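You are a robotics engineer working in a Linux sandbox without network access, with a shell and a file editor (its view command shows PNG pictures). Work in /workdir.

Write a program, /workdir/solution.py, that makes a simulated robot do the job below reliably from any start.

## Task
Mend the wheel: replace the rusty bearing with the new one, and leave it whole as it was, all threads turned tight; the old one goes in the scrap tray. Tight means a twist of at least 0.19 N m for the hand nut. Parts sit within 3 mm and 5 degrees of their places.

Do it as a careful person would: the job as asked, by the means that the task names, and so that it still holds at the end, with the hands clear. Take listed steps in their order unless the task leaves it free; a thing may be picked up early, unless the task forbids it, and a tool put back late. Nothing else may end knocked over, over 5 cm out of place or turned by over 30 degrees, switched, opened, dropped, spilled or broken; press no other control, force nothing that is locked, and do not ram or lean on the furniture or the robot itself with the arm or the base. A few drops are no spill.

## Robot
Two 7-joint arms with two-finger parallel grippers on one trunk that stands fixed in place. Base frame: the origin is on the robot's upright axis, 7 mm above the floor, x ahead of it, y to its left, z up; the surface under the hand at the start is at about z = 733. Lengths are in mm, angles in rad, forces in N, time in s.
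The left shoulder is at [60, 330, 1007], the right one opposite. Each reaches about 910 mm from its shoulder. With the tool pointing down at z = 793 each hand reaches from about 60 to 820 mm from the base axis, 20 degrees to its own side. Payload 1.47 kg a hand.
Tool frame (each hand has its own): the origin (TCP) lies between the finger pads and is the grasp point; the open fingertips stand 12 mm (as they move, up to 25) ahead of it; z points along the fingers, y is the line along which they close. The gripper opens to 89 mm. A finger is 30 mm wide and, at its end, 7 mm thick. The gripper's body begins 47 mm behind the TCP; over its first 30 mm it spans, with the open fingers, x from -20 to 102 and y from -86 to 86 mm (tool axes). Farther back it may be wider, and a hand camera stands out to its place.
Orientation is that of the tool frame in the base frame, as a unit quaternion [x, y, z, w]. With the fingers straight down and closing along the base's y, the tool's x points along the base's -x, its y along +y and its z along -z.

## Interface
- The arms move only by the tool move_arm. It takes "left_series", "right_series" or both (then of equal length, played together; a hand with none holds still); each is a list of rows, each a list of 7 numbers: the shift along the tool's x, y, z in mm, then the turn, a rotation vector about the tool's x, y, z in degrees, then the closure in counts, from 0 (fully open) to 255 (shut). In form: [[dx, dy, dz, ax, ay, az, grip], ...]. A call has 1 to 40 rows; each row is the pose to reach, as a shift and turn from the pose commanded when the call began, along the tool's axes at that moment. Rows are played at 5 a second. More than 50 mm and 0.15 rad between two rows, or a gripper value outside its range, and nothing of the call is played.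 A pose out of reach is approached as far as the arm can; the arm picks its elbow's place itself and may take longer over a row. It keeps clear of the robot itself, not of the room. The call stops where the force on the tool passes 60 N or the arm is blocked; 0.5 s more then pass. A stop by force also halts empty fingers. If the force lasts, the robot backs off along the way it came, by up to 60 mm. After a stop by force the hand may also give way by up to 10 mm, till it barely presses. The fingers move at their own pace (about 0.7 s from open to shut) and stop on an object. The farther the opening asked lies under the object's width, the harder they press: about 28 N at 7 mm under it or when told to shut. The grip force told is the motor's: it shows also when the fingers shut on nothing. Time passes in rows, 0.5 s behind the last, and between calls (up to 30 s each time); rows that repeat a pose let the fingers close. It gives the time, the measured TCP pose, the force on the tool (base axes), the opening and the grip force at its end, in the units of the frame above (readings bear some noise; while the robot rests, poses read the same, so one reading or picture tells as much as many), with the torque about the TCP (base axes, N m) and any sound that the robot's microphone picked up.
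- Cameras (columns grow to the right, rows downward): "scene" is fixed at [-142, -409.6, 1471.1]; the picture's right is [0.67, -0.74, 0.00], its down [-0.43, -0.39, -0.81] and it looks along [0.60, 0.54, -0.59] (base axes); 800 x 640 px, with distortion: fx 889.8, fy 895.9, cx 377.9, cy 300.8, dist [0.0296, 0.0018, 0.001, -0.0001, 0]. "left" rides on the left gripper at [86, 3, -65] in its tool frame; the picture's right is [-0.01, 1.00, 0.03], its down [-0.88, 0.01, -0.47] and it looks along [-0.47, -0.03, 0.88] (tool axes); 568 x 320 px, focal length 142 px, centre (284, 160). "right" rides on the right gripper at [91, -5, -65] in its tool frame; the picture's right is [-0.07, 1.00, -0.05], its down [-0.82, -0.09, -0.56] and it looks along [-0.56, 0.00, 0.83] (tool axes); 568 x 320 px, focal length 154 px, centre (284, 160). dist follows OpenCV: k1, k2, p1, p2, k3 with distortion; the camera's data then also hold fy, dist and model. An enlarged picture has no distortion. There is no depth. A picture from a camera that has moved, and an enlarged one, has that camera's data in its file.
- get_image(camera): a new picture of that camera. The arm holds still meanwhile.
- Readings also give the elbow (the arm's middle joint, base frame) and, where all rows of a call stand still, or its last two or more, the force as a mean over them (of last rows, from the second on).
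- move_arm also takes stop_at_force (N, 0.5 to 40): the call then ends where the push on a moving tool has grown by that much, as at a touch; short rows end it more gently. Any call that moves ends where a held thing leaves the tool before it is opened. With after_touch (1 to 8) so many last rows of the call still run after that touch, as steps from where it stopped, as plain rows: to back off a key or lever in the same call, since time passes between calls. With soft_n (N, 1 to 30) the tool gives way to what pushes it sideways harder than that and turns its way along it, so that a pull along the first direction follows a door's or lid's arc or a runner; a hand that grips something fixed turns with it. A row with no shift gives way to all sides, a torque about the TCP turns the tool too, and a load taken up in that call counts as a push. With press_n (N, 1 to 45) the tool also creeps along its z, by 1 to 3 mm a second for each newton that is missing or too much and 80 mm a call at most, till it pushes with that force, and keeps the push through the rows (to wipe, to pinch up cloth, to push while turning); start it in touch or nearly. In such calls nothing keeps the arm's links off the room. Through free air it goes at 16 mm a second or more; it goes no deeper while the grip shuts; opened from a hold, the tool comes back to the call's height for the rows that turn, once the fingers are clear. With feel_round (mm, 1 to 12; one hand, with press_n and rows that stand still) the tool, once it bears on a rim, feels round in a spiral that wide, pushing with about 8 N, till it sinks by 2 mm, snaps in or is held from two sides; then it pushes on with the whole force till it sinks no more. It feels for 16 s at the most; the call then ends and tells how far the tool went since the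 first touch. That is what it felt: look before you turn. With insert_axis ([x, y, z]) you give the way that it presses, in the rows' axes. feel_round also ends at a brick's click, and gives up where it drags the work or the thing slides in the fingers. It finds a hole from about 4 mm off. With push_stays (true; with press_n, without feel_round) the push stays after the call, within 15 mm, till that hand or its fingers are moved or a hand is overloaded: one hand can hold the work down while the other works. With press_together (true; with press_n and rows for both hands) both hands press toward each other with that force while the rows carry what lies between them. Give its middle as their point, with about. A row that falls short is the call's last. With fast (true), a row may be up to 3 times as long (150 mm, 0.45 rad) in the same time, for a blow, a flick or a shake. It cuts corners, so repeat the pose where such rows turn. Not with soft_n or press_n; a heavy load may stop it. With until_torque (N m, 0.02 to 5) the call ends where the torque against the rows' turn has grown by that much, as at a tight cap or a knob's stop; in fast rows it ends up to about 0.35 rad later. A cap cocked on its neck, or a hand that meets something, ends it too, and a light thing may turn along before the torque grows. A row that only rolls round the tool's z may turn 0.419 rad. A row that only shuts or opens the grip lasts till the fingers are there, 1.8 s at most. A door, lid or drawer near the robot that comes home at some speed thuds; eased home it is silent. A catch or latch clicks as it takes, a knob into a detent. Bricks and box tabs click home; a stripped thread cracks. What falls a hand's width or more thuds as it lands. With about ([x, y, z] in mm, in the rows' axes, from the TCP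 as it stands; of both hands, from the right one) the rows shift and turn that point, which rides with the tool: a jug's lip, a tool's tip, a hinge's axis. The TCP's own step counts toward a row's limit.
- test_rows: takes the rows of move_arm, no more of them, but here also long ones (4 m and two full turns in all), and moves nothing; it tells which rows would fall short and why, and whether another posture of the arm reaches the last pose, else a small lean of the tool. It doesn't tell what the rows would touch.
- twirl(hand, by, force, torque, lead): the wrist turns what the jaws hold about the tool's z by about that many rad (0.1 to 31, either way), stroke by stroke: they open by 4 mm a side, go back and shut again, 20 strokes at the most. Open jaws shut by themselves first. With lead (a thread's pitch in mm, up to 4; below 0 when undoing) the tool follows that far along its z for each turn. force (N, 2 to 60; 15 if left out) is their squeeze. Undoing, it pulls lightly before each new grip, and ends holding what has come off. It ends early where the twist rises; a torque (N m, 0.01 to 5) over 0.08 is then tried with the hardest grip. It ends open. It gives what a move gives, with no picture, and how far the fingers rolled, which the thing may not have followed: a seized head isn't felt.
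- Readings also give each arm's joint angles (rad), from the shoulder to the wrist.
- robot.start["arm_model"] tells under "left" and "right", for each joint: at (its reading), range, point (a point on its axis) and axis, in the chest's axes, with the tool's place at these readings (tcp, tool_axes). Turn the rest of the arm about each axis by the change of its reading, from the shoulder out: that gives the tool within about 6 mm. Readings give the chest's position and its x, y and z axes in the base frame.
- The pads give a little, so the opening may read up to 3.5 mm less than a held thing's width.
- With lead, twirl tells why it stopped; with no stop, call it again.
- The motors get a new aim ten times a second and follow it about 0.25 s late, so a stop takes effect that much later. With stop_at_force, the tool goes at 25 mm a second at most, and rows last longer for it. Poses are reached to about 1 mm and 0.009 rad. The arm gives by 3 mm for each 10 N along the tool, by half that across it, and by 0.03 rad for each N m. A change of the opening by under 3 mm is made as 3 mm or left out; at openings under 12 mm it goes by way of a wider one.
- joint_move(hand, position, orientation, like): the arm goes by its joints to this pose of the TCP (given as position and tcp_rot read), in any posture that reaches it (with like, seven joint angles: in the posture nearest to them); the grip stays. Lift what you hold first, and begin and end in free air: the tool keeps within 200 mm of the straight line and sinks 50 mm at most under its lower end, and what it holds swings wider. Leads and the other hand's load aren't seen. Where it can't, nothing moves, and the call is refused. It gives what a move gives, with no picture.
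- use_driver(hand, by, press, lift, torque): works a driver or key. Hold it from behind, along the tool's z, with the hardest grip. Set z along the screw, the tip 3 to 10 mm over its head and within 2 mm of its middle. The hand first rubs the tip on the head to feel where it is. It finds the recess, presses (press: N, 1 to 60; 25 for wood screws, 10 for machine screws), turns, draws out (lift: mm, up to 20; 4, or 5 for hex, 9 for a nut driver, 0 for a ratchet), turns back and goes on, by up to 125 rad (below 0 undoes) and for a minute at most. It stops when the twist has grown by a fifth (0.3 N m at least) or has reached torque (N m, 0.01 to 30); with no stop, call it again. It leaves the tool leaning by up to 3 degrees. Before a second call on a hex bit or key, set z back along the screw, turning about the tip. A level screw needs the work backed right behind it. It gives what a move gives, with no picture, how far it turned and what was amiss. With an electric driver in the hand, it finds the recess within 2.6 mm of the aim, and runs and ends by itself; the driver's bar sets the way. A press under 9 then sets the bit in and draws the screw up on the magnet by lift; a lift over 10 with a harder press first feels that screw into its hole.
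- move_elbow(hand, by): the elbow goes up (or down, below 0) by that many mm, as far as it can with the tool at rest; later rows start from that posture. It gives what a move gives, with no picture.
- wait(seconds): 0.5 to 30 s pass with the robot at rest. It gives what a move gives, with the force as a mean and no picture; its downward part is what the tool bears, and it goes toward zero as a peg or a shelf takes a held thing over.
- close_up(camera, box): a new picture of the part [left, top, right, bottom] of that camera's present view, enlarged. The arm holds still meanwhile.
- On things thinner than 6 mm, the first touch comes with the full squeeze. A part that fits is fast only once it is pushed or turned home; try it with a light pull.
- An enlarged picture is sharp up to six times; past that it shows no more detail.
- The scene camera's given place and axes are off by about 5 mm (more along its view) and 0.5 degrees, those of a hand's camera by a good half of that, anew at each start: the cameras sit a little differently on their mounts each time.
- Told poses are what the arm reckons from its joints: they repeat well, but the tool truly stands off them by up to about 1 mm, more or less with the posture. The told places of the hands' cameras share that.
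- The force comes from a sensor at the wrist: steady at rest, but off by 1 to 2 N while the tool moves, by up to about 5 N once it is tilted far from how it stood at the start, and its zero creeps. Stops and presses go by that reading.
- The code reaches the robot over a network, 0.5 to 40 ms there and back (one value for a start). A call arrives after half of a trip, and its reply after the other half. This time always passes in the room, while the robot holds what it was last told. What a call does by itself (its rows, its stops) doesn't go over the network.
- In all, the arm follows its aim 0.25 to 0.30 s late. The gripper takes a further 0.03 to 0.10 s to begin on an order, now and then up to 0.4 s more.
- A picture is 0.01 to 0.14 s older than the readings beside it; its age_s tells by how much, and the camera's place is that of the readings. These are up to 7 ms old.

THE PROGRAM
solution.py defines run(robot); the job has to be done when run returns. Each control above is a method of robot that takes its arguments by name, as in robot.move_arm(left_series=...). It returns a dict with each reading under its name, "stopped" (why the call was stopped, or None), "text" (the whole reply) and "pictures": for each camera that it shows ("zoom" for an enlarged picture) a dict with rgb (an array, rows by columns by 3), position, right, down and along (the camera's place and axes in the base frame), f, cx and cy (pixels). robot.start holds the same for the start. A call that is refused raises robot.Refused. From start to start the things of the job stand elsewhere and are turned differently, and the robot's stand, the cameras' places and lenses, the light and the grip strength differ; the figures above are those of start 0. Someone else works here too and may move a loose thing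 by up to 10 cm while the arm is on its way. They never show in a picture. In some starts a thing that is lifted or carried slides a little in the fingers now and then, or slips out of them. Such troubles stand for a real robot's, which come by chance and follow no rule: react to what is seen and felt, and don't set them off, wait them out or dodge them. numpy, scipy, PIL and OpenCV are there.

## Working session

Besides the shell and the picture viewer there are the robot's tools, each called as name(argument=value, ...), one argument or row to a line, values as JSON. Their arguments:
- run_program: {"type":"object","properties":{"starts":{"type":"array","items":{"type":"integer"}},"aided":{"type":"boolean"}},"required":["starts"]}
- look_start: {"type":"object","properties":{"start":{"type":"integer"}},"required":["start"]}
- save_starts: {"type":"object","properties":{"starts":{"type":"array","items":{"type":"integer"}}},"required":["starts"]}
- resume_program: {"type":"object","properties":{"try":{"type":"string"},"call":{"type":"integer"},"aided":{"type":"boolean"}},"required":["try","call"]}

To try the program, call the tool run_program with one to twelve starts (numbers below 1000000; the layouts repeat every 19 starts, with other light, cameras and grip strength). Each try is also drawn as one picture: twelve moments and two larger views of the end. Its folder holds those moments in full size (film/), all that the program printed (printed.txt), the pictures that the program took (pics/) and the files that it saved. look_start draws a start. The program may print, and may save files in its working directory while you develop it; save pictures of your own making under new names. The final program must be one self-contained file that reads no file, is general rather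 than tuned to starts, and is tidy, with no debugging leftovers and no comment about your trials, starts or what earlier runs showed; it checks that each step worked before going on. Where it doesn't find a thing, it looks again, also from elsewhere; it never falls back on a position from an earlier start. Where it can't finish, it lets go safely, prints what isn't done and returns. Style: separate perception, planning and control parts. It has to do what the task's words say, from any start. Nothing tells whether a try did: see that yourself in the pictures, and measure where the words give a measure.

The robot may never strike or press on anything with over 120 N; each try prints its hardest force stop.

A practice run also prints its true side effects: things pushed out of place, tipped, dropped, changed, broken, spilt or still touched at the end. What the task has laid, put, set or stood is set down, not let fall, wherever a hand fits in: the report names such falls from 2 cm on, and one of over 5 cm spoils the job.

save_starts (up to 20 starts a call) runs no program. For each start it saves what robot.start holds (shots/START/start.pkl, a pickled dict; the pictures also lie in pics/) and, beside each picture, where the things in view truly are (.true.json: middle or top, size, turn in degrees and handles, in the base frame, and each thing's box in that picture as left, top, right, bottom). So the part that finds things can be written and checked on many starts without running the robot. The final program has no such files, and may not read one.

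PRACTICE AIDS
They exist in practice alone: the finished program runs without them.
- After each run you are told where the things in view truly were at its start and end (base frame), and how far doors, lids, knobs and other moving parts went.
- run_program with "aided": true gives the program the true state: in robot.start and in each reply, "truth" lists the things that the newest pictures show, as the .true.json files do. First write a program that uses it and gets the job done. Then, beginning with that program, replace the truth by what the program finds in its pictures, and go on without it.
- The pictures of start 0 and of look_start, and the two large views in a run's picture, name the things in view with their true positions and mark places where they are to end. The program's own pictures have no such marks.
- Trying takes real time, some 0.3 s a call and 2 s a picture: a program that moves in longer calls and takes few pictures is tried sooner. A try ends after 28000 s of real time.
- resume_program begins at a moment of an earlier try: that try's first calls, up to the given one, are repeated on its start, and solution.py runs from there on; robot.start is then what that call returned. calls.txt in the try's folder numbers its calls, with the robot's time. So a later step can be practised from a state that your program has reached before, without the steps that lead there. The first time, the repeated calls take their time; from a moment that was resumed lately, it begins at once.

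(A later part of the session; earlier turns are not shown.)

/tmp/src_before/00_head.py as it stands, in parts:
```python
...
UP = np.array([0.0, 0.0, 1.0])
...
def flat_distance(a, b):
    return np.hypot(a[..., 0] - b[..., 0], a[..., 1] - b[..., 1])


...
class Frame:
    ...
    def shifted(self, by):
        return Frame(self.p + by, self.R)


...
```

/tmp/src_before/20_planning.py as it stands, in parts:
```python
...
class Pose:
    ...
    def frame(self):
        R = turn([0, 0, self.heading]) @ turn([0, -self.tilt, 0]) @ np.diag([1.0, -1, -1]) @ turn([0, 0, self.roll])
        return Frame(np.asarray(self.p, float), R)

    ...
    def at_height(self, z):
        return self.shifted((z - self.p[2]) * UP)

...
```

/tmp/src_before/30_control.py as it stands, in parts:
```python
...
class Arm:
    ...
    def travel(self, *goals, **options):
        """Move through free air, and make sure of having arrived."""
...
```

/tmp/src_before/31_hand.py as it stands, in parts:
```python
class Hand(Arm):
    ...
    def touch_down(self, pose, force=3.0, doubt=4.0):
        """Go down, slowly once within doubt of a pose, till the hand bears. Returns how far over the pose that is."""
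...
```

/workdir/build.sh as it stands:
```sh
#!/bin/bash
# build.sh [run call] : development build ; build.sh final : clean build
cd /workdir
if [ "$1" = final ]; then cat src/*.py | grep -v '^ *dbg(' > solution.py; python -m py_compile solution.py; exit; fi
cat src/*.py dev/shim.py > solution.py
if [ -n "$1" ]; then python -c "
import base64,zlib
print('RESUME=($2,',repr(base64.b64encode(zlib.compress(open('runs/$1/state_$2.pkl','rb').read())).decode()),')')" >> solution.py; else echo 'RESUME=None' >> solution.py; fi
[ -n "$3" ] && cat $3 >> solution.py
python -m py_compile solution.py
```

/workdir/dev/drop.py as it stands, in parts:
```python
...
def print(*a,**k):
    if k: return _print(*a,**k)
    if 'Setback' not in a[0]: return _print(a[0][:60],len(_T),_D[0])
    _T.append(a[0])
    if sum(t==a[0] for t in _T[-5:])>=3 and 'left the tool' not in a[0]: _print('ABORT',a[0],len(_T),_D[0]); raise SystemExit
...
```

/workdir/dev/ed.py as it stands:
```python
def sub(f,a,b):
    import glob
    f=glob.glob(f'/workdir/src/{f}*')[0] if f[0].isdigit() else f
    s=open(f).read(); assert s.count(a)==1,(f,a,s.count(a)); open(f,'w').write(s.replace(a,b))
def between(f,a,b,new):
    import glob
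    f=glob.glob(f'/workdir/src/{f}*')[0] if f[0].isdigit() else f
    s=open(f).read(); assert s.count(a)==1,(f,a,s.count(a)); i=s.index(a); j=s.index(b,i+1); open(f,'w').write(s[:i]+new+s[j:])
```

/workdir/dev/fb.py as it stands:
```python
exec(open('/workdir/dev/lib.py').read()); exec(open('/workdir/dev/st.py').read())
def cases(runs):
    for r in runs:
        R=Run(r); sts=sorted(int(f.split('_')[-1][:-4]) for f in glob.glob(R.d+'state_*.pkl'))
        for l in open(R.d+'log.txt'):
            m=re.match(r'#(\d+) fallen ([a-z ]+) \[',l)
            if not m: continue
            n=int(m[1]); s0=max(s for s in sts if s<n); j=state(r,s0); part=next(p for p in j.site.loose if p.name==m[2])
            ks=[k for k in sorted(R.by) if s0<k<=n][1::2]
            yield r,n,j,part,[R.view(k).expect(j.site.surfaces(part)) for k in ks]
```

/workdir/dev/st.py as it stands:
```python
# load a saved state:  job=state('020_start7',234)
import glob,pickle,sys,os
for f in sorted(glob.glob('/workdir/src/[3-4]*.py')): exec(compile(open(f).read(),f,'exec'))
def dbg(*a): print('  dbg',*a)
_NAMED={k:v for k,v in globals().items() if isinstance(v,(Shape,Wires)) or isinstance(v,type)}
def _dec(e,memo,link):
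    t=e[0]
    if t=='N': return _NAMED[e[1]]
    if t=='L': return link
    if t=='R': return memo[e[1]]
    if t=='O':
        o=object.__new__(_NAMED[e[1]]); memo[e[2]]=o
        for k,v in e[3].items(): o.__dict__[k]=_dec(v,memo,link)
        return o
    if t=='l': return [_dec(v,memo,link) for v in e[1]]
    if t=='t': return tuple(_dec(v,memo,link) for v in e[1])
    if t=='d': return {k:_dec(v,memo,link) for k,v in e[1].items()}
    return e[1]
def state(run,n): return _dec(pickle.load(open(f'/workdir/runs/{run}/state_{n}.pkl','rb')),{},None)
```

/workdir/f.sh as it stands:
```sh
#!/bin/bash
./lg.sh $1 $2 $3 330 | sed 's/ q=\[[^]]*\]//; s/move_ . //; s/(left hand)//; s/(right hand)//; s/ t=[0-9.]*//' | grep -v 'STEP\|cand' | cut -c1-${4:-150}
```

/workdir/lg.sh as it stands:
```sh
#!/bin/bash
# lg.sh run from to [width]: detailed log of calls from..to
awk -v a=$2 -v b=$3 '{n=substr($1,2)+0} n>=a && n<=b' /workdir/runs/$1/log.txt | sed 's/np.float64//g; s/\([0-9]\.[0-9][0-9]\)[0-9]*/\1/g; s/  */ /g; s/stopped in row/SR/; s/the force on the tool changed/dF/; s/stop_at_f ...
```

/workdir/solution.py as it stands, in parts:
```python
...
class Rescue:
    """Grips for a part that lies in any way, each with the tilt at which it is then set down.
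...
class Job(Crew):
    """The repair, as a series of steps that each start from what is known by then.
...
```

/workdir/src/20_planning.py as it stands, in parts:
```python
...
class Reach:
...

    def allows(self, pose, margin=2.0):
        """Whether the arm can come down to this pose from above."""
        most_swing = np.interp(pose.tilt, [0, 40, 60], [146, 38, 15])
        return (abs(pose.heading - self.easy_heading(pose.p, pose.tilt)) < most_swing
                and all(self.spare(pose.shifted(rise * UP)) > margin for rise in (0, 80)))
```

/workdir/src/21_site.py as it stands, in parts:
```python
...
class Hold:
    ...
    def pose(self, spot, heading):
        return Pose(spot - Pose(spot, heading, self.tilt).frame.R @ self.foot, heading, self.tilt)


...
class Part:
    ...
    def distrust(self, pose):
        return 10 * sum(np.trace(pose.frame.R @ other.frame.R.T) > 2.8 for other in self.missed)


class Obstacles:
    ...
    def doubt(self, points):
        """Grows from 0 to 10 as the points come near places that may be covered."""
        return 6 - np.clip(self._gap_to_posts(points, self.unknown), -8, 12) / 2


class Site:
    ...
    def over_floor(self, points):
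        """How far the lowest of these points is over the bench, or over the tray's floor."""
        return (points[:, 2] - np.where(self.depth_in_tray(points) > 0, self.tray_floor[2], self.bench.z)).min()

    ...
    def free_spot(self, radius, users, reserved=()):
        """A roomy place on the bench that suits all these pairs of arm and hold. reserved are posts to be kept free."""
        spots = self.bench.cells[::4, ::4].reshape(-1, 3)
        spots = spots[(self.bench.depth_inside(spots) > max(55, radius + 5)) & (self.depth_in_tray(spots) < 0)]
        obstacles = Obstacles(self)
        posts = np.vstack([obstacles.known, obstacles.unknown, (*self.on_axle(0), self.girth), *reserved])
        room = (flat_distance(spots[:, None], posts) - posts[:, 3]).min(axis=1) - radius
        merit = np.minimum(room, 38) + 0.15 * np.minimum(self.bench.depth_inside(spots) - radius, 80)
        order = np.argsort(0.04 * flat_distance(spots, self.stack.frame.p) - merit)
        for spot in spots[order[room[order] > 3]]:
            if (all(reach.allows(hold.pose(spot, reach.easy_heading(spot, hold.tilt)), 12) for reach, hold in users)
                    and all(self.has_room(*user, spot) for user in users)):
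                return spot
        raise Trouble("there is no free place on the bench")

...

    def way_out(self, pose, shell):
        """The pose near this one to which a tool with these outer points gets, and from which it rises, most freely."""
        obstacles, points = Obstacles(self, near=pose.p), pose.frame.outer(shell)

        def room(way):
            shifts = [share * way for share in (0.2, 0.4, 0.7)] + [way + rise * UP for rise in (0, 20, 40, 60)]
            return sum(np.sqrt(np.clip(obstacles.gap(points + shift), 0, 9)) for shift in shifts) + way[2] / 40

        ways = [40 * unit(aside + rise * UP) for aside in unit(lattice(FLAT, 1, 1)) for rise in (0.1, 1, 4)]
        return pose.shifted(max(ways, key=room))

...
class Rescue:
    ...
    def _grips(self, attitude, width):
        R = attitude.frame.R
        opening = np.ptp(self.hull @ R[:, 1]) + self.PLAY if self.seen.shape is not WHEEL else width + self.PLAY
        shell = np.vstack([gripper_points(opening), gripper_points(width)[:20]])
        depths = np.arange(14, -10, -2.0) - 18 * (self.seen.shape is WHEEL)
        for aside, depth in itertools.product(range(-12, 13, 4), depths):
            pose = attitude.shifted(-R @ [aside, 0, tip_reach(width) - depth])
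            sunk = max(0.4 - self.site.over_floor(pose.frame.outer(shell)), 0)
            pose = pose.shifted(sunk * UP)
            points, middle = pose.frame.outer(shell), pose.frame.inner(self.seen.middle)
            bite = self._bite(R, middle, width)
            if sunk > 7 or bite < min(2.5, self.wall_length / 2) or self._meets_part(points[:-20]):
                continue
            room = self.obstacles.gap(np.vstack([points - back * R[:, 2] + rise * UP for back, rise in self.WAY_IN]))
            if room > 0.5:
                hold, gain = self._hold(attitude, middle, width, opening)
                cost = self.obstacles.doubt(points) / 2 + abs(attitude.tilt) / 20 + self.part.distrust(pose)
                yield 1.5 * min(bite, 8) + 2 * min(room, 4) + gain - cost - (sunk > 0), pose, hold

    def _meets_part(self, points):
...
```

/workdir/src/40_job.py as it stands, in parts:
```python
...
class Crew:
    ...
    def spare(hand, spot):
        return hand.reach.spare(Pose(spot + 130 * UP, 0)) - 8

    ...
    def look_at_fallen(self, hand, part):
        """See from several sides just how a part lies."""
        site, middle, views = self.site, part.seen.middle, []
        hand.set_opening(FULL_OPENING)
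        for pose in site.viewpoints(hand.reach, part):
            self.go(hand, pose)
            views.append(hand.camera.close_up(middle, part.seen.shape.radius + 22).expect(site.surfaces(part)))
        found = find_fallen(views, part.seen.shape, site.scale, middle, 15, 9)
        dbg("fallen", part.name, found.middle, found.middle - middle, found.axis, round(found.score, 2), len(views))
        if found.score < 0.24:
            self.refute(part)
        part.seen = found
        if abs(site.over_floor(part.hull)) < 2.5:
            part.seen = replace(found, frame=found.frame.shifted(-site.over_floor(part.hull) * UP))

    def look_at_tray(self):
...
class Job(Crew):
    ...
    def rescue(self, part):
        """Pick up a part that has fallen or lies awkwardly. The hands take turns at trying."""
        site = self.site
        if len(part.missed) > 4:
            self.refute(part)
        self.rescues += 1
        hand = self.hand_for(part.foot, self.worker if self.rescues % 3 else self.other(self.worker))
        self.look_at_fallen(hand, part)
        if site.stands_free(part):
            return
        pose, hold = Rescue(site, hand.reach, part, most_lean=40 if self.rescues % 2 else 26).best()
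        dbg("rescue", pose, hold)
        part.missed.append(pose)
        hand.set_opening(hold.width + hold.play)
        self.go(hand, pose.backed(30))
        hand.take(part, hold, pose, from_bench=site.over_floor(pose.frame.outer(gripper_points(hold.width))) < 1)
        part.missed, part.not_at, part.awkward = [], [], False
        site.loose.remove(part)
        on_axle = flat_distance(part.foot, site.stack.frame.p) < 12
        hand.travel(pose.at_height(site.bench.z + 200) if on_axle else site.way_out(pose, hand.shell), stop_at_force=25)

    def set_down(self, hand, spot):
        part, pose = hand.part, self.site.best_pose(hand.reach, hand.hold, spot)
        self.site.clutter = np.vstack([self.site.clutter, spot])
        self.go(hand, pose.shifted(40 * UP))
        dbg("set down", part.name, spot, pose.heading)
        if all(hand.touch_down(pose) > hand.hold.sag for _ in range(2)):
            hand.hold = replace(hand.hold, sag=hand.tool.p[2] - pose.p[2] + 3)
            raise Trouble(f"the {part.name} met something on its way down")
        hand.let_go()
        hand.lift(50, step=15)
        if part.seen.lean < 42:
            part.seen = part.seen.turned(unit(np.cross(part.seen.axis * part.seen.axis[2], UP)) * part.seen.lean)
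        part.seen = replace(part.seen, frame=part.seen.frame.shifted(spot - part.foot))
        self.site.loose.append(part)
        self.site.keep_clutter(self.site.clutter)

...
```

```bash
cd /workdir; cat > dev/awk.py <<'E'
# ---- dev: standing parts are first taken by a slanted rescue grip ----
_pu=Job.pick_up; _AW={}; _rng=np.random.default_rng(); _best=Rescue.best
def _pu2(self,hand,part,use):
    _AW[part.name]=_AW.get(part.name,0)+1
    if _AW[part.name]<=(3 if part.name=='washer' else 1):
        part.awkward=True; return
    return _pu(self,hand,part,use)
def _b2(self):
    self.TILTS=(int(_rng.choice([-20,22,45,45,60])),)
    try: return _best(self)
    except Trouble:
        del self.TILTS; return _best(self)
Job.pick_up=_pu2; Rescue.best=_b2
E
./build.sh; cat dev/awk.py >> solution.py
```

```text
(no output)
```

run_program(
  starts=[116,125,126,127],
)

```text
start 116: the program ran to its end; ended at 683 s after 503 calls; force stops 0; side effects: none; picture: runs/033_start116/film.png
truly, at the start (base frame, mm): 
truly, at the end (base frame, mm): tyred wheel middle [613.0, 7.0, 816.0], turned -123.0 degrees; bearing middle [613.0, 7.0, 840.0], turned 57.0 degrees; thrust washer middle [614.0, 8.0, 851.0], turned -156.0 degrees; hand nut middle [613.0, 7.0, 860.0], turned -130.0 degrees; axle cap middle [613.0, 7.0, 876.0], turned -115.0 degrees; rusty bearing middle [544.0, -107.0, 755.0], turned 175.0 degrees; scrap tray top [542.0, -107.0, 745.0], turned 19.0 degrees
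Setback: a finger met something beside the washer
The wheel is mended.

start 125: the program ran to its end; ended at 780 s after 533 calls; force stops 0; side effects: none; picture: runs/033_start125/film.png
truly, at the start (base frame, mm): tyred wheel middle [534.0, 43.0, 813.0], turned -88.0 degrees; bearing middle [455.0, -111.0, 744.0], turned 128.0 degrees; thrust washer middle [534.0, 43.0, 850.0], turned -88.0 degrees; hand nut middle [534.0, 43.0, 859.0], turned -88.0 degrees; axle cap middle [534.0, 43.0, 876.0], turned -88.0 degrees; rusty bearing middle [534.0, 43.0, 838.0], turned -88.0 degrees; scrap tray top [559.0, -99.0, 738.0], turned 97.0 degrees; wood block middle [428.0, 192.0, 741.0], turned -55.0 degrees; scrap tray middle [559.0, -99.0, 748.0], turned 97.0 degrees
truly, at the end (base frame, mm): 
! left  4 (left hand): the held thing left the tool; the command
! right arm cannot go on
The wheel is mended.

start 126: the program ran to its end; ended at 827 s after 580 calls; force stops 0; side effects: none; picture: runs/033_start126/film.png
truly, at the start (base frame, mm): tyred wheel middle [536.0, 79.0, 823.0], turned -93.0 degrees; bearing middle [395.0, -51.0, 755.0], turned 73.0 degrees; thrust washer middle [536.0, 79.0, 858.0], turned -93.0 degrees; hand nut middle [536.0, 79.0, 867.0], turned -93.0 degrees; axle cap middle [536.0, 79.0, 884.0], turned -93.0 degrees; rusty bearing middle [536.0, 79.0, 847.0], turned -93.0 degrees; scrap tray top [531.0, -95.0, 750.0], turned -140.0 degrees; wood block middle [480.0, 195.0, 761.0], turned -70.0 degrees; scrap tray middle [531.0, -95.0, 761.0], turned -140.0 degrees
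truly, at the end (base frame, mm): tyred wheel middle [536.0, 79.0, 823.0], turned -83.0 degrees; bearing middle [535.0, 79.0, 847.0], turned 9.0 degrees; thrust washer middle [535.0, 79.0, 858.0], turned 45.0 degrees; hand nut middle [536.0, 79.0, 867.0], turned -53.0 degrees; axle cap middle [536.0, 79.0, 884.0], turned -56.0 degrees; rusty bearing middle [509.0, -96.0, 759.0], turned -109.0 degrees; scrap tray top [533.0, -94.0, 750.0], turned -141.0 degrees; touch-up caddy middle [495.0, 510.0, 773.0], turned -95.0 degrees; wood block middle [480.0, 195.0, 761.0], turned -70.0 degrees
! left  11 (left hand): the held thing left the tool; the comman
! new bearing met something on its way down
! left arm cannot go on
! fingers cannot get at the washer
! fingers shut to 0 mm, not 25
! cap is not where it seemed to be
The wheel is mended.

start 127: the program ran to its end; ended at 713 s after 516 calls; force stops 0; side effects: none; picture: runs/033_start127/film.png
truly, at the start (base frame, mm): 
truly, at the end (base frame, mm): tyred wheel middle [476.0, -59.0, 823.0], turned -64.0 degrees; bearing middle [476.0, -59.0, 846.0], turned 148.0 degrees; thrust washer middle [475.0, -59.0, 858.0], turned 75.0 degrees; hand nut middle [476.0, -59.0, 866.0], turned -179.0 degrees; axle cap middle [476.0, -59.0, 882.0], turned -94.0 degrees; rusty bearing middle [336.0, -85.0, 762.0], turned 24.0 degrees; scrap tray top [338.0, -91.0, 753.0], turned 68.0 degrees; touch-up caddy middle [449.0, 424.0, 774.0], turned -84.0 degrees
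! washer has left the fingers
The wheel is mended.
```

```bash
cd /workdir; for s in 116 125 126 127; do echo == $s; grep -E "rescue Pose|TROUBLE|fallen" runs/033_start$s/log.txt | sed -E 's/np.float64//g; s/array//g; s/roll=0.0\) Hold\(use=.rescue., //; s/width=.*//; s/([0-9]\.[0-9])[0-9]+/\1/g' | cut -c1-130; done
```

```text
== 116
#197 fallen new bearing [437.9 131.9 751.5] [-0.4 -1.5  0.5] [ 0. -0.  1.] 0.7 3
#197 rescue Pose(p=([437.1, 143.3, 766.9]), heading=-85.8, tilt=60, foot=([-17.5,   0.  ,  25.3 ]), tilt=(52.0), 
#251 fallen washer [724.0  88.4 743.4] [-0.2  0.5  0.0] [-0.   -0.0  1.  ] 0.9 3
#251 rescue Pose(p=([728.8,  89.  , 768.8]), heading=6.6, tilt=22, foot=([-14.6,  -0.  ,  23.4]), tilt=(21.8), 
#254 TROUBLE a finger met something beside the washer 
#265 fallen washer [724.0  88.8  743.7] [-0.0  0.3 -0.1] [-0.0 -0.0  1.  ] 0.9 3
#265 rescue Pose(p=([722.3, 100.7, 766.4]), heading=-82.2, tilt=60, foot=([-17.8,  -0.  ,  25.1]), tilt=(52.0), 
#288 fallen washer [723.7  88.0 744.1] [-0.4  0.1  0.6] [-0.   -0.0  1.  ] 0.8 3
#288 rescue Pose(p=([722.9,  83.2, 768.8]), heading=-100.1, tilt=22, foot=([-14.5,  -0.  ,  23.1]), tilt=(22.7), 
#309 fallen washer [724.3  87.6 743.6] [ 0.0 -0.2  0.1] [-0.0 -0.0  1.  ] 0.9 3
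#309 rescue Pose(p=([725.3,  99.6, 766.4]), heading=-94.7, tilt=60, foot=([-17.9,   0.  ,  25.2 ]), tilt=(52.0), 
#349 fallen nut [483.6   17.2 750.0] [-0.6 -0.6   2.3 ] [-0.0  0.0  1.  ] 0.5 3
#349 rescue Pose(p=([486.6,  20.3, 772.2]), heading=-135.0, tilt=-20, foot=([14.7,  0.  , 27.0]), tilt=(-22.0), 
#467 fallen cap [514.9  77.1 751.2] [ 0.7 -0.6  0.2] [-0.0 -0.    1.  ] 0.9 3
#467 rescue Pose(p=([514.9,  76.8, 771.7]), heading=-89.7, tilt=22, foot=([-11.6,   0.  ,  27.7]), tilt=(22.1), 
== 125
#202 fallen new bearing [ 455.7 -109.9  743.5] [ 0.4  2.1 -0.4 ] [-0.  0.  1.] 0.8 3
#202 rescue Pose(p=([ 443.8, -108.5,  757.9]), heading=-186.6, tilt=0, foot=([-12.0,  -0.  ,  23.9]), tilt=(0.0), 
#222 TROUBLE the left arm did not get there: stopped in row 4 (left hand): the held thing left the tool; the commanded pose is now
#301 fallen washer [375.1 -65.6 734.7] [ 0.7  0.8 -1.1] [ 0.0 -0.    1.  ] 0.9 3
#301 rescue Pose(p=([375.1, -65.6, 756.9 ]), heading=-30.9, tilt=0, foot=([-0.0,  0.  , 22.7]), tilt=(0.3), 
#321 fallen washer [543.7 182.9 735.5] [-0.6 -0.5 -0.4] [-0.0  0.    1.  ] 0.9 3
#321 rescue Pose(p=([542.0, 194.5, 758.6]), heading=-81.5, tilt=60, foot=([-17.8,  -0.  ,  24.7]), tilt=(52.0), 
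#342 fallen washer [545.5 182.5  735.8] [ 1.1 -0.9 -0.1] [ 0.0 -0.0  1.  ] 0.9 3
#342 rescue Pose(p=([550.2, 176.0, 756.9 ]), heading=126.0, tilt=0, foot=([ 8.0,  0.  , 22.5]), tilt=(-0.6), 
#349 TROUBLE the right arm cannot go on 
#389 fallen nut [415.1  92.9 740.5] [ 0.7 -0.5  0.1] [-0.0  0.0  1.  ] 0.5 3
#389 rescue Pose(p=([403.1,  92.5, 759.3]), heading=-178.0, tilt=0, foot=([-12.0,   0.  ,  25.3]), tilt=(0.4), 
#501 fallen cap [415.2   3.6 743.0] [ 0.8  0.1 -0.9] [-0.  0.  1.] 0.9 3
#501 rescue Pose(p=([418.4,   4.1, 767.8]), heading=9.2, tilt=22, foot=([-15.6,   0.  ,  30.1]), tilt=(21.7), 
== 126
#179 TROUBLE the left arm did not get there: stopped in row 11 (left hand): the held thing left the tool; the commanded pose is no
#200 fallen new bearing [396.3 -51.0 755.8] [-1.6 -1.2 -0.0] [0.   0.0 1.  ] 0.7 3
#200 rescue Pose(p=([397.4, -45.6, 773.9]), heading=-102.0, tilt=45, foot=([-15.6,  -0.  ,  23.4]), tilt=(44.5), 
#209 TROUBLE the new bearing met something on its way down 
#228 TROUBLE the left arm cannot go on 
#274 fallen washer [571.9 267.2 747.9 ] [-0.2 -0.8 -0.2] [-0.0  0.    1.  ] 0.9 3
#274 rescue Pose(p=([569.4, 263.0, 773.2]), heading=-121.3, tilt=22, foot=([-14.6,  -0.  ,  23.2]), tilt=(22.5), 
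#294 fallen washer [391.9 -61.3 747.8 ] [-0.2  0.5 -0.3] [-0.0 -0.    1.  ] 0.9 3
#294 rescue Pose(p=([387.4, -63.2, 773.2]), heading=-157.0, tilt=22, foot=([-14.5,   0.  ,  22.9]), tilt=(23.0), 
#318 fallen washer [390.5 -61.7 745.5] [-1.6  0.0 -2.6 ] [-0.0  0.    1.  ] 0.9 3
#318 TROUBLE the fingers cannot get at the washer 
#331 fallen washer [392.5 -62.0 747.9] [ 1.9 -0.2  2.4] [0.   0.0 1.  ] 0.9 3
#331 rescue Pose(p=([397.3, -63.  , 773.2]), heading=-11.4, tilt=22, foot=([-14.6,   0.  ,  23.2]), tilt=(21.8), 
#385 fallen nut [392.6 147.7 752.0] [ 0.4 -0.3 -0.4] [-0.0  0.0  1.  ] 0.5 3
#385 rescue Pose(p=([392.9, 152.2 , 774.8]), heading=-93.5, tilt=45, foot=([-16.4 ,   0.  ,  23.1]), tilt=(41.8), 
#487 fallen cap [413.4  78.8  755.1] [ 1.2  0.6 -0.7] [ 0.   -0.0  1.  ] 0.9 3
#487 rescue Pose(p=([401.6,  76.7 , 772.8]), heading=-169.9, tilt=0, foot=([-11.9,   0.  ,  26.6]), tilt=(-0.2), 
#491 TROUBLE the fingers shut to 0 mm, not 25 
#503 fallen cap [403.8  68.3 742.9] [ -9.6 -10.4 -13.0] [-0.5 -0.2  0.8] 0.0 3
#503 TROUBLE the cap is not where it seemed to be 
#522 fallen cap [366.4 114.0 753.1] [-3.4  0.0 -2.7] [-0.0  0.    1.  ] 0.9 3
#522 rescue Pose(p=([354.4, 114.3, 772.  ]), heading=178.8, tilt=0, foot=([-12.1,   0.  ,  28.5]), tilt=(0.9), 
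== 127
#225 fallen new bearing [ 487.5  -236.7  758.6] [-0.5  0.8 -0.0] [-0.0 -0.    1.  ] 0.8 3
#225 rescue Pose(p=([ 485.5, -241.9,  777.3 ]), heading=69.9, tilt=45, foot=([-15.7,   0.  ,  23.6]), tilt=(44.7), 
#281 fallen washer [316.0 141.8 751.2] [-0.1  0.6 -0.0] [-0.0 -0.    1.  ] 0.9 3
#281 rescue Pose(p=([322.6, 131.7, 772.7]), heading=-56.7, tilt=0, foot=([-11.9,   0.  ,  23.2]), tilt=(-0.4), 
#301 fallen washer [497.0 111.8 751.5] [0.7 0.6 0.2] [-0.   -0.0  1.  ] 0.9 3
#301 rescue Pose(p=([508.7, 109.1, 772.7]), heading=-12.8, tilt=0, foot=([-12.  ,  -0.  ,  23.3]), tilt=(0.1), 
#322 fallen washer [496.5 110.9 750.3] [ 0.3 -0.2 -0.9] [-0.0  0.0  1.  ] 0.9 3
#322 rescue Pose(p=([496.0, 123.0, 774.2]), heading=-87.7, tilt=60, foot=([-17.1,  -0.  ,  24.6]), tilt=(52.0), 
#347 TROUBLE the washer has left the fingers 
#362 fallen nut [ 336.8 -229.3  755.2] [ 0.6 -0.4 -0.1] [-0.0  0.    1.  ] 0.5 3
#362 rescue Pose(p=([ 336.9, -235.2,  778.4]), heading=90.8, tilt=45, foot=([-16.3,   0.  ,  24.7]), tilt=(45.0), 
#480 fallen cap [ 416.1 -218.6  758.9] [-0.0  0.1  0.2] [0. 0. 1.] 0.9 3
#480 rescue Pose(p=([ 417.7, -214.1,  778.9]), heading=70.3, tilt=22, foot=([-15.5,   0.  ,  25.5]), tilt=(22.2), 
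```

```bash
cd /workdir; ./f.sh 033_start116 252 254 200; echo; ./f.sh 033_start125 346 351 230; echo; ./f.sh 033_start126 205 212 200; ./f.sh 033_start126 226 230 230
```

```text
#252 p=[717.7 88.2 796.6] h=6.5 tl=21.8 F=[-0.2,0.2,-0.8] Mz=0.05 o=57.6 
#253 p=[729.6 88.6 773.5] h=6.7 tl=21.6 F=[-0.3,-0.2,1.1] Mz=0.09 o=57.6 {'saf': 3.0} ['SR 1 : dF']
#254 p=[727.7 89.4 774. ] h=6.6 tl=22.0 F=[0.2,0.3,-0.2] Mz=0.04 o=57.6 
#254 TROUBLE a finger met something beside the washer 

#346 p=[550.7 175.8 757.4] h=126.3 tl=-0.2 F=[-0.4,0.1,-0.2] Mz=0.01 o=60.8 
#347 p=[550.2 176. 757.5] h=126.3 tl=-0.1 F=[-0.3,0.0,-0.3] Mz=0.0 o=50.8 
#348 p=[549.9 203. 784.9] h=126.1 tl=0.1 F=[-0.2,0.3,-1.2] Mz=0.0 o=50.8 {'saf': 25} 
#349 p=[549.1 202.7 800. ] h=126.1 tl=0.1 F=[-0.1,0.0,-0.7] Mz=0.01 o=50.8 ['right hand out of reach,approached as far as the arm can: row 2 (row 2: the arm is stretched; short by 16.0 mm and 0.0 rad)']
#349 TROUBLE the right arm cannot go on 
#350 wait r p=[549. 202.9 800. ] h=126.1 tl=0.1 F=[-0.3,0.1,-0.8] Mz=0.01 o=50.8 {'seconds': 1.5} 
#351 p=[547.8 201.8 829.9] h=126.1 tl=0.1 F=[-0.2,0.0,-0.7] Mz=0.0 o=50.8 {'saf': 15} 

#205 p=[397.2 -45.8 773.1] h=-102.1 tl=45.0 F=[-0.2,0.6,0.0] Mz=0.04 o=42.0 
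#206 p=[397.6 -45.7 813.4] h=-102.1 tl=44.9 F=[-0.3,0.7,-1.3] Mz=0.04 o=42.0 {'saf': 25} 
#207 p=[422.1 3.4 813.4] h=-95.3 tl=44.5 F=[-0.4,0.5,-0.9] Mz=0.05 o=42.0 
#207 set down new bearing [422.21 -1.86 746.2 ] -95.50
#208 p=[422.3 3. 811.8] h=-95.2 tl=44.4 F=[-0.9,0.9,0.0] Mz=0.06 o=42.0 {'saf': 3.0} ['SR 1 : dF']
#209 p=[422.4 3. 811.7] h=-95.4 tl=44.4 F=[-0.7,0.8,-0.9] Mz=0.05 o=42.0 {'saf': 3.0} ['SR 1 : dF']
#209 TROUBLE the new bearing met something on its way down 
#210 wait l p=[422.5 2.9 811.6] h=-95.4 tl=44.4 F=[-0.1,0.4,-0.8] Mz=0.02 o=42.0 {'seconds': 1.5} 
#211 p=[424.5 23.9 833. ] h=-95.4 tl=44.4 F=[-0.1,0.4,-1.3] Mz=0.02 o=42.0 {'saf': 15} 
#212 p=[403. -56.7 812.3] h=-102.0 tl=44.5 F=[0.4,0.8,-1.3] Mz=-0.01 o=42.0 
#212 set down new bearing [402.21 -61.86 746.2 ] -101.87
#226 p=[ 400.5 -60.1 1006.1] h=90.2 tl=0.1 F=[-0.2,0.0,-1.5] Mz=0.0 o=33.6 
#227 p=[ 400.4 -25.3 1005.6] h=89.8 tl=89.7 F=[-0.5,-0.3,-1.3] Mz=-0.1 o=33.6 
#228 p=[ 358.1 284.6 1026.5] h=-56.0 tl=49.5 F=[-0.1,0.3,-0.6] Mz=-0.02 o=88.8 ["left hand out of reach,approached as far as the arm can: row 15 (row 15: the arm would meet the robot's body; short by 15.0 mm and 0.12 rad)"]
#228 TROUBLE the left arm cannot go on 
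#229 wait r p=[ 400.2 -25.2 1005.7] h=89.8 tl=89.7 F=[-0.7,-0.5,-1.0] Mz=-0.12 o=33.6 {'seconds': 1.5} 
#230 p=[ 358.1 385.4 1026.2] h=-55.8 tl=49.4 F=[0.1,0.3,-0.3] Mz=-0.03 o=88.8 
```

```bash
cd /workdir; cat > /tmp/e.py <<'E'
exec(open('/workdir/dev/ed.py').read())
sub('40','''        if abs(site.over_floor(part.hull)) < 2.5:
            part.seen = replace(found, frame=found.frame.shifted(-site.over_floor(part.hull) * UP))
''','''        if site.over_floor(part.foot) < 2.5:
            part.seen = replace(found, frame=found.frame.shifted(-site.over_floor(part.foot) * UP))
''')
sub('21','(points[:, 2] - np.where(self.depth_in_tray','(points[..., 2] - np.where(self.depth_in_tray')
sub('21','''                cost = self.obstacles.doubt(points) / 2 + abs(attitude.tilt) / 20 + self.part.distrust(pose)
                yield 1.5 * min(bite, 8) + 2 * min(room, 4) + gain - cost - (sunk > 0), pose, hold
''','''                cost = self.obstacles.doubt(points) / 2 + (abs(attitude.tilt) + abs(aside) / 4) / 20 + (sunk > 0)
                yield 1.5 * min(bite, 8) + 2 * min(room, 4) + gain - cost - self.part.distrust(pose), pose, hold
''')
sub('40','if all(hand.touch_down(pose) > hand.hold.sag for _ in range(2)):','if all(hand.touch_down(pose, force) > hand.hold.sag for force in (3, 6.5)):')
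sub('21','def way_out(self, pose, shell):','def way_out(self, reach, pose, shell):')
sub('21','''        return pose.shifted(max(ways, key=room))''','''        return pose.shifted(max(ways, key=lambda way: room(way) + min(reach.spare(pose.shifted(way)), 8) / 8))''')
sub('40','''        on_axle = flat_distance(part.foot, site.stack.frame.p) < 12
        hand.travel(pose.at_height(site.bench.z + 200) if on_axle else site.way_out(pose, hand.shell), stop_at_force=25)
''','''        on_axle = flat_distance(part.foot, site.stack.frame.p) < 12
        out = pose.at_height(site.bench.z + 200) if on_axle else site.way_out(hand.reach, pose, hand.shell)
        hand.travel(out, stop_at_force=25)
''')
sub('21','''        order = np.argsort(0.04''','''        merit -= 0.12 * np.max([reach.stretch(spots) for reach, _ in users], axis=0)
        order = np.argsort(0.04''')
sub('20','''    def allows(self''','''    def stretch(self, points):
        """How far these points lie beyond easy reach."""
        length = self.upper_arm + self.forearm + self.hand_offset
        return np.maximum(flat_distance(points, self.shoulder) - 0.87 * length, 0)

    def allows(self''')
E
python /tmp/e.py; cat > /tmp/a.py <<'E'
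exec(open('/workdir/dev/fb.py').read())
j=state('032_start116',161)
s=j.site; h=j.hands[0]; r=h.reach
print(r.upper_arm,r.forearm,r.hand_offset,h.part.name)
print(s.free_spot(25,[(r,h.hold)]))
E
python /tmp/a.py
```

```text
297.706130269432 351.1688055622253 76.06075976038171 washer
[634.34 237.55 741.5 ]
```

```bash
cd /workdir; ./build.sh
```

```text
(no output)
```

run_program(
  starts=[116,128,130,131,132,133,134,135,136,138,139,140],
)

```text
start 116: the program ran to its end; ended at 501 s after 392 calls; force stops 0; side effects: none; picture: runs/034_start116/film.png
truly, at the start (base frame, mm): 
truly, at the end (base frame, mm): tyred wheel middle [613.0, 7.0, 816.0], turned -123.0 degrees; bearing middle [613.0, 7.0, 840.0], turned 66.0 degrees; thrust washer middle [614.0, 7.0, 851.0], turned -144.0 degrees; hand nut middle [613.0, 7.0, 860.0], turned -111.0 degrees; axle cap middle [613.0, 7.0, 876.0], turned -134.0 degrees; rusty bearing middle [547.0, -111.0, 755.0], turned 144.0 degrees; scrap tray top [542.0, -107.0, 745.0], turned 19.0 degrees
The wheel is mended.

start 128: the program ran to its end; ended at 537 s after 417 calls; force stops 0; side effects: none; picture: runs/034_start128/film.png
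truly, at the start (base frame, mm): tyred wheel middle [494.0, -10.0, 818.0], turned -95.0 degrees; bearing middle [316.0, -115.0, 749.0], turned 50.0 degrees; thrust washer middle [494.0, -10.0, 855.0], turned -95.0 degrees; hand nut middle [494.0, -10.0, 864.0], turned -95.0 degrees; axle cap middle [494.0, -10.0, 881.0], turned -95.0 degrees; rusty bearing middle [494.0, -10.0, 843.0], turned -95.0 degrees; scrap tray top [486.0, -137.0, 744.0], turned 78.0 degrees; scrap tray middle [486.0, -137.0, 756.0], turned 78.0 degrees; wood block middle [355.0, 88.0, 756.0], turned 86.0 degrees; leaflet middle [686.0, -79.0, 873.0], turned -91.0 degrees
truly, at the end (base frame, mm): tyred wheel middle [494.0, -10.0, 818.0], turned -117.0 degrees; bearing middle [495.0, -10.0, 843.0], turned 18.0 degrees; thrust washer middle [495.0, -10.0, 855.0], turned -96.0 degrees; hand nut middle [494.0, -10.0, 864.0], turned 77.0 degrees; axle cap middle [494.0, -10.0, 881.0], turned -106.0 degrees; rusty bearing middle [482.0, -141.0, 754.0], turned 120.0 degrees; scrap tray top [486.0, -137.0, 744.0], turned 78.0 degrees; touch-up caddy middle [479.0, 420.0, 764.0], turned -103.0 degrees
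The wheel is mended.

start 130: the program ran to its end; ended at 528 s after 434 calls; force stops 0; side effects: none; picture: runs/034_start130/film.png
truly, at the start (base frame, mm): tyred wheel middle [588.0, 45.0, 815.0], turned -129.0 degrees; bearing middle [490.0, 136.0, 750.0], turned 76.0 degrees; thrust washer middle [588.0, 45.0, 850.0], turned -129.0 degrees; hand nut middle [588.0, 45.0, 858.0], turned -129.0 degrees; axle cap middle [588.0, 45.0, 874.0], turned -129.0 degrees; rusty bearing middle [588.0, 45.0, 839.0], turned -129.0 degrees; scrap tray top [434.0, -57.0, 745.0], turned 104.0 degrees; wood block middle [586.0, 247.0, 748.0], turned -178.0 degrees; light switch rocker middle [737.0, -352.0, 1194.0], turned to 7.0 degrees (shut -7.0, open 7.0); scrap tray middle [434.0, -57.0, 755.0], turned 104.0 degrees
truly, at the end (base frame, mm): 
truly, parts that move: light switch rocker turns from -7 (shut) to 7 (open) degrees: 7 at the start, 7 to 7 on the way, 7 at the end; door turns from 0 (shut) to 100 (open) degrees: 0 at the start, 0 to 0 on the way, 0 at the end
! left  11 (left hand): the held thing left the tool; the comman
The wheel is mended.

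start 131: the program ran to its end; ended at 502 s after 379 calls; force stops 0; side effects: none; picture: runs/034_start131/film.png
truly, at the start (base frame, mm): tyred wheel middle [583.0, 111.0, 824.0], turned -83.0 degrees; bearing middle [430.0, 40.0, 754.0], turned -101.0 degrees; thrust washer middle [583.0, 111.0, 860.0], turned -83.0 degrees; hand nut middle [583.0, 111.0, 870.0], turned 29.0 degrees; axle cap middle [583.0, 111.0, 886.0], turned -83.0 degrees; rusty bearing middle [583.0, 111.0, 848.0], turned -83.0 degrees; scrap tray top [590.0, -66.0, 748.0], turned -65.0 degrees; scrap tray middle [590.0, -66.0, 758.0], turned -65.0 degrees; wood block middle [441.0, 241.0, 752.0], turned -47.0 degrees
truly, at the end (base frame, mm): tyred wheel middle [583.0, 111.0, 824.0], turned -79.0 degrees; bearing middle [583.0, 111.0, 849.0], turned -120.0 degrees; thrust washer middle [582.0, 111.0, 861.0], turned -142.0 degrees; hand nut middle [583.0, 111.0, 869.0], turned 127.0 degrees; axle cap middle [583.0, 111.0, 886.0], turned -84.0 degrees; rusty bearing middle [589.0, -70.0, 758.0], turned -78.0 degrees; scrap tray top [590.0, -66.0, 748.0], turned -65.0 degrees; touch-up caddy middle [472.0, 556.0, 771.0], turned -97.0 degrees; wood block middle [441.0, 241.0, 752.0], turned -47.0 degrees
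The wheel is mended.

start 132: the program ran to its end; ended at 520 s after 402 calls; force stops 0; side effects: none; picture: runs/034_start132/film.png
truly, at the start (base frame, mm): tyred wheel middle [618.0, 8.0, 818.0], turned -128.0 degrees; bearing middle [423.0, -59.0, 750.0], turned 102.0 degrees; thrust washer middle [618.0, 8.0, 854.0], turned -128.0 degrees; hand nut middle [618.0, 8.0, 863.0], turned -128.0 degrees; axle cap middle [618.0, 8.0, 879.0], turned -128.0 degrees; rusty bearing middle [618.0, 8.0, 842.0], turned -128.0 degrees; scrap tray top [497.0, -151.0, 744.0], turned -115.0 degrees; scrap tray middle [497.0, -151.0, 755.0], turned -115.0 degrees
truly, at the end (base frame, mm): 
The wheel is mended.

start 133: the program ran to its end; ended at 646 s after 513 calls; force stops 0; side effects: none; picture: runs/034_start133/film.png
truly, at the start (base frame, mm): bearing middle [311.0, -7.0, 743.0], turned 160.0 degrees; tyred wheel middle [492.0, 56.0, 812.0], turned -91.0 degrees; thrust washer middle [492.0, 56.0, 848.0], turned -91.0 degrees; hand nut middle [492.0, 56.0, 857.0], turned -91.0 degrees; axle cap middle [492.0, 56.0, 874.0], turned -91.0 degrees; scrap tray top [447.0, -78.0, 737.0], turned -22.0 degrees; wood block middle [397.0, 133.0, 741.0], turned -122.0 degrees; scrap tray middle [447.0, -78.0, 749.0], turned -22.0 degrees; leaflet middle [713.0, -3.0, 868.0], turned -100.0 degrees; touch-up caddy middle [431.0, 512.0, 759.0], turned -91.0 degrees
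truly, at the end (base frame, mm): tyred wheel middle [492.0, 56.0, 812.0], turned -89.0 degrees; bearing middle [492.0, 56.0, 836.0], turned 177.0 degrees; thrust washer middle [492.0, 55.0, 848.0], turned -91.0 degrees; hand nut middle [492.0, 56.0, 857.0], turned 142.0 degrees; axle cap middle [492.0, 56.0, 874.0], turned -93.0 degrees; rusty bearing middle [443.0, -80.0, 747.0], turned -125.0 degrees; scrap tray top [447.0, -78.0, 737.0], turned -22.0 degrees; touch-up caddy middle [431.0, 512.0, 759.0], turned -91.0 degrees
! left  7 (left hand): the held thing left the tool; the command
The wheel is mended.

start 134: the program ran to its end; ended at 483 s after 377 calls; force stops 0; side effects: none; picture: runs/034_start134/film.png
truly, at the start (base frame, mm): tyred wheel middle [505.0, 116.0, 810.0], turned -96.0 degrees; bearing middle [361.0, -77.0, 742.0], turned 98.0 degrees; thrust washer middle [505.0, 116.0, 846.0], turned -96.0 degrees; hand nut middle [505.0, 116.0, 855.0], turned -96.0 degrees; axle cap middle [505.0, 116.0, 871.0], turned -96.0 degrees; rusty bearing middle [505.0, 116.0, 834.0], turned -96.0 degrees; scrap tray top [464.0, -34.0, 736.0], turned 1.0 degrees; wood block middle [385.0, 271.0, 739.0], turned -148.0 degrees; scrap tray middle [464.0, -34.0, 748.0], turned 1.0 degrees; leaflet middle [747.0, 55.0, 882.0], turned -90.0 degrees
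truly, at the end (base frame, mm): 
The wheel is mended.

start 135: the program ran to its end; ended at 502 s after 393 calls; force stops 0; side effects: none; picture: runs/034_start135/film.png
truly, at the start (base frame, mm): 
truly, at the end (base frame, mm): tyred wheel middle [613.0, 7.0, 816.0], turned -128.0 degrees; bearing middle [614.0, 7.0, 840.0], turned 65.0 degrees; thrust washer middle [613.0, 7.0, 851.0], turned -135.0 degrees; hand nut middle [613.0, 7.0, 860.0], turned -110.0 degrees; axle cap middle [613.0, 7.0, 876.0], turned 42.0 degrees; rusty bearing middle [544.0, -107.0, 755.0], turned 174.0 degrees; scrap tray top [542.0, -107.0, 745.0], turned 19.0 degrees
! fingers shut to 0 mm, not 24
! cap is not where it seemed to be
The wheel is mended.

start 136: the program ran to its end; ended at 974 s after 787 calls; force stops 0; side effects: hub block was pushed out of place; picture: runs/034_start136/film.png
truly, at the start (base frame, mm): bearing middle [390.0, -25.0, 742.0], turned 157.0 degrees; tyred wheel middle [613.0, 33.0, 809.0], turned -133.0 degrees; bearing middle [613.0, 33.0, 833.0], turned -133.0 degrees; thrust washer middle [613.0, 33.0, 844.0], turned -133.0 degrees; hand nut middle [613.0, 33.0, 854.0], turned 49.0 degrees; axle cap middle [613.0, 33.0, 870.0], turned -133.0 degrees; scrap tray top [516.0, 100.0, 736.0], turned -51.0 degrees; scrap tray middle [516.0, 100.0, 748.0], turned -51.0 degrees
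truly, at the end (base frame, mm): bearing middle [390.0, -25.0, 742.0], turned 157.0 degrees; brass spacer middle [572.0, -149.0, 766.0], turned -169.0 degrees; tyred wheel middle [571.0, -147.0, 766.0], turned -160.0 degrees; bearing middle [563.0, 282.0, 742.0], turned -110.0 degrees; thrust washer middle [732.0, 152.0, 734.0], turned -99.0 degrees; hand nut middle [632.0, 252.0, 738.0], turned -166.0 degrees; axle cap middle [573.0, 211.0, 742.0], turned -118.0 degrees; rusty bearing middle [571.0, -149.0, 742.0], turned -167.0 degrees; scrap tray top [517.0, 99.0, 736.0], turned -50.0 degrees; door middle [288.0, -913.0, 991.0], turned to 0.0 degrees (shut 0.0, open 100.0)
truly, parts that move: door turns from 0 (shut) to 100 (open) degrees: 0 at the start, 0 to 0 on the way, 0 at the end
! wheel met something on its way down
! spacer is not on the axle
! fingers shut to 11 mm, not 27
! fingers shut to 12 mm, not 27
! fingers shut to 12 mm, not 27
! fingers shut to 12 mm, not 27
! fingers shut to 12 mm, not 27
! spacer is not where it seemed to be
! fingers shut to 11 mm, not 27
! fingers shut to 12 mm, not 27
! fingers shut to 12 mm, not 27
! fingers shut to 12 mm, not 27
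! fingers shut to 12 mm, not 27
! spacer is not where it seemed to be
Setback: a finger met something beside the spacer
Setback: a finger met something beside the spacer
! left arm cannot go on
Setback: a finger met something beside the spacer
! spacer met something on its way down
! lower bearing is not on the axle
! fingers cannot get at the lower bearing
! fingers cannot get at the lower bearing
! fingers cannot get at the lower bearing
! fingers cannot get at the lower bearing
! fingers cannot get at the lower bearing
Not done: the rusty bearing is not in the scrap tray; the new be

start 138: the program ran to its end; ended at 497 s after 402 calls; force stops 0; side effects: none; picture: runs/034_start138/film.png
truly, at the start (base frame, mm): tyred wheel middle [564.0, 67.0, 819.0], turned -95.0 degrees; bearing middle [413.0, -165.0, 750.0], turned 129.0 degrees; thrust washer middle [564.0, 67.0, 856.0], turned -95.0 degrees; hand nut middle [564.0, 67.0, 865.0], turned -95.0 degrees; axle cap middle [564.0, 67.0, 882.0], turned -95.0 degrees; rusty bearing middle [564.0, 67.0, 844.0], turned -95.0 degrees; scrap tray top [409.0, 1.0, 744.0], turned 48.0 degrees; scrap tray middle [409.0, 1.0, 754.0], turned 48.0 degrees; wood block middle [491.0, 156.0, 748.0], turned -96.0 degrees
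truly, at the end (base frame, mm): tyred wheel middle [563.0, 68.0, 819.0], turned -97.0 degrees; bearing middle [564.0, 68.0, 844.0], turned -42.0 degrees; thrust washer middle [564.0, 67.0, 856.0], turned -96.0 degrees; hand nut middle [564.0, 67.0, 865.0], turned 127.0 degrees; axle cap middle [564.0, 67.0, 882.0], turned -95.0 degrees; rusty bearing middle [412.0, -2.0, 754.0], turned -111.0 degrees; scrap tray top [409.0, 1.0, 744.0], turned 48.0 degrees; touch-up caddy middle [536.0, 552.0, 766.0], turned -98.0 degrees
The wheel is mended.

start 139: the program ran to its end; ended at 700 s after 524 calls; force stops 0; side effects: none; picture: runs/034_start139/film.png
truly, at the start (base frame, mm): bearing middle [512.0, 58.0, 752.0], turned 39.0 degrees; tyred wheel middle [690.0, 72.0, 820.0], turned -89.0 degrees; bearing middle [690.0, 72.0, 844.0], turned -89.0 degrees; thrust washer middle [690.0, 72.0, 856.0], turned -89.0 degrees; hand nut middle [690.0, 72.0, 865.0], turned 47.0 degrees; axle cap middle [690.0, 72.0, 881.0], turned -89.0 degrees; scrap tray top [720.0, -71.0, 746.0], turned -26.0 degrees
truly, at the end (base frame, mm): tyred wheel middle [690.0, 73.0, 820.0], turned -86.0 degrees; bearing middle [690.0, 73.0, 844.0], turned -107.0 degrees; thrust washer middle [690.0, 72.0, 856.0], turned -90.0 degrees; hand nut middle [690.0, 72.0, 864.0], turned 43.0 degrees; axle cap middle [690.0, 72.0, 881.0], turned -89.0 degrees; rusty bearing middle [716.0, -72.0, 756.0], turned -72.0 degrees; scrap tray top [720.0, -72.0, 746.0], turned -25.0 degrees
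! wheel is not where it seemed to be
! left  5 (left hand): the held thing left the tool; the command
The wheel is mended.

start 140: the program ran to its end; ended at 598 s after 451 calls; force stops 0; side effects: none; picture: runs/034_start140/film.png
truly, at the start (base frame, mm): bearing middle [362.0, -114.0, 747.0], turned -168.0 degrees; tyred wheel middle [483.0, 36.0, 812.0], turned -92.0 degrees; bearing middle [483.0, 36.0, 835.0], turned -92.0 degrees; thrust washer middle [483.0, 36.0, 846.0], turned -92.0 degrees; hand nut middle [483.0, 36.0, 855.0], turned -92.0 degrees; axle cap middle [483.0, 36.0, 871.0], turned -92.0 degrees; scrap tray top [483.0, -96.0, 742.0], turned 13.0 degrees; wood block middle [385.0, 209.0, 745.0], turned -74.0 degrees; scrap tray middle [483.0, -96.0, 754.0], turned 13.0 degrees; leaflet middle [701.0, 15.0, 882.0], turned -89.0 degrees; touch-up caddy middle [402.0, 495.0, 763.0], turned -94.0 degrees
truly, at the end (base frame, mm): tyred wheel middle [483.0, 35.0, 812.0], turned -99.0 degrees; bearing middle [483.0, 35.0, 835.0], turned -38.0 degrees; thrust washer middle [483.0, 36.0, 846.0], turned -91.0 degrees; hand nut middle [483.0, 36.0, 855.0], turned -87.0 degrees; axle cap middle [483.0, 36.0, 871.0], turned -92.0 degrees; rusty bearing middle [480.0, -100.0, 751.0], turned -112.0 degrees; scrap tray top [483.0, -96.0, 742.0], turned 13.0 degrees; touch-up caddy middle [402.0, 495.0, 763.0], turned -94.0 degrees; wood block middle [385.0, 209.0, 745.0], turned -74.0 degrees
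! upper bearing is not where it seemed to be
The wheel is mended.
```

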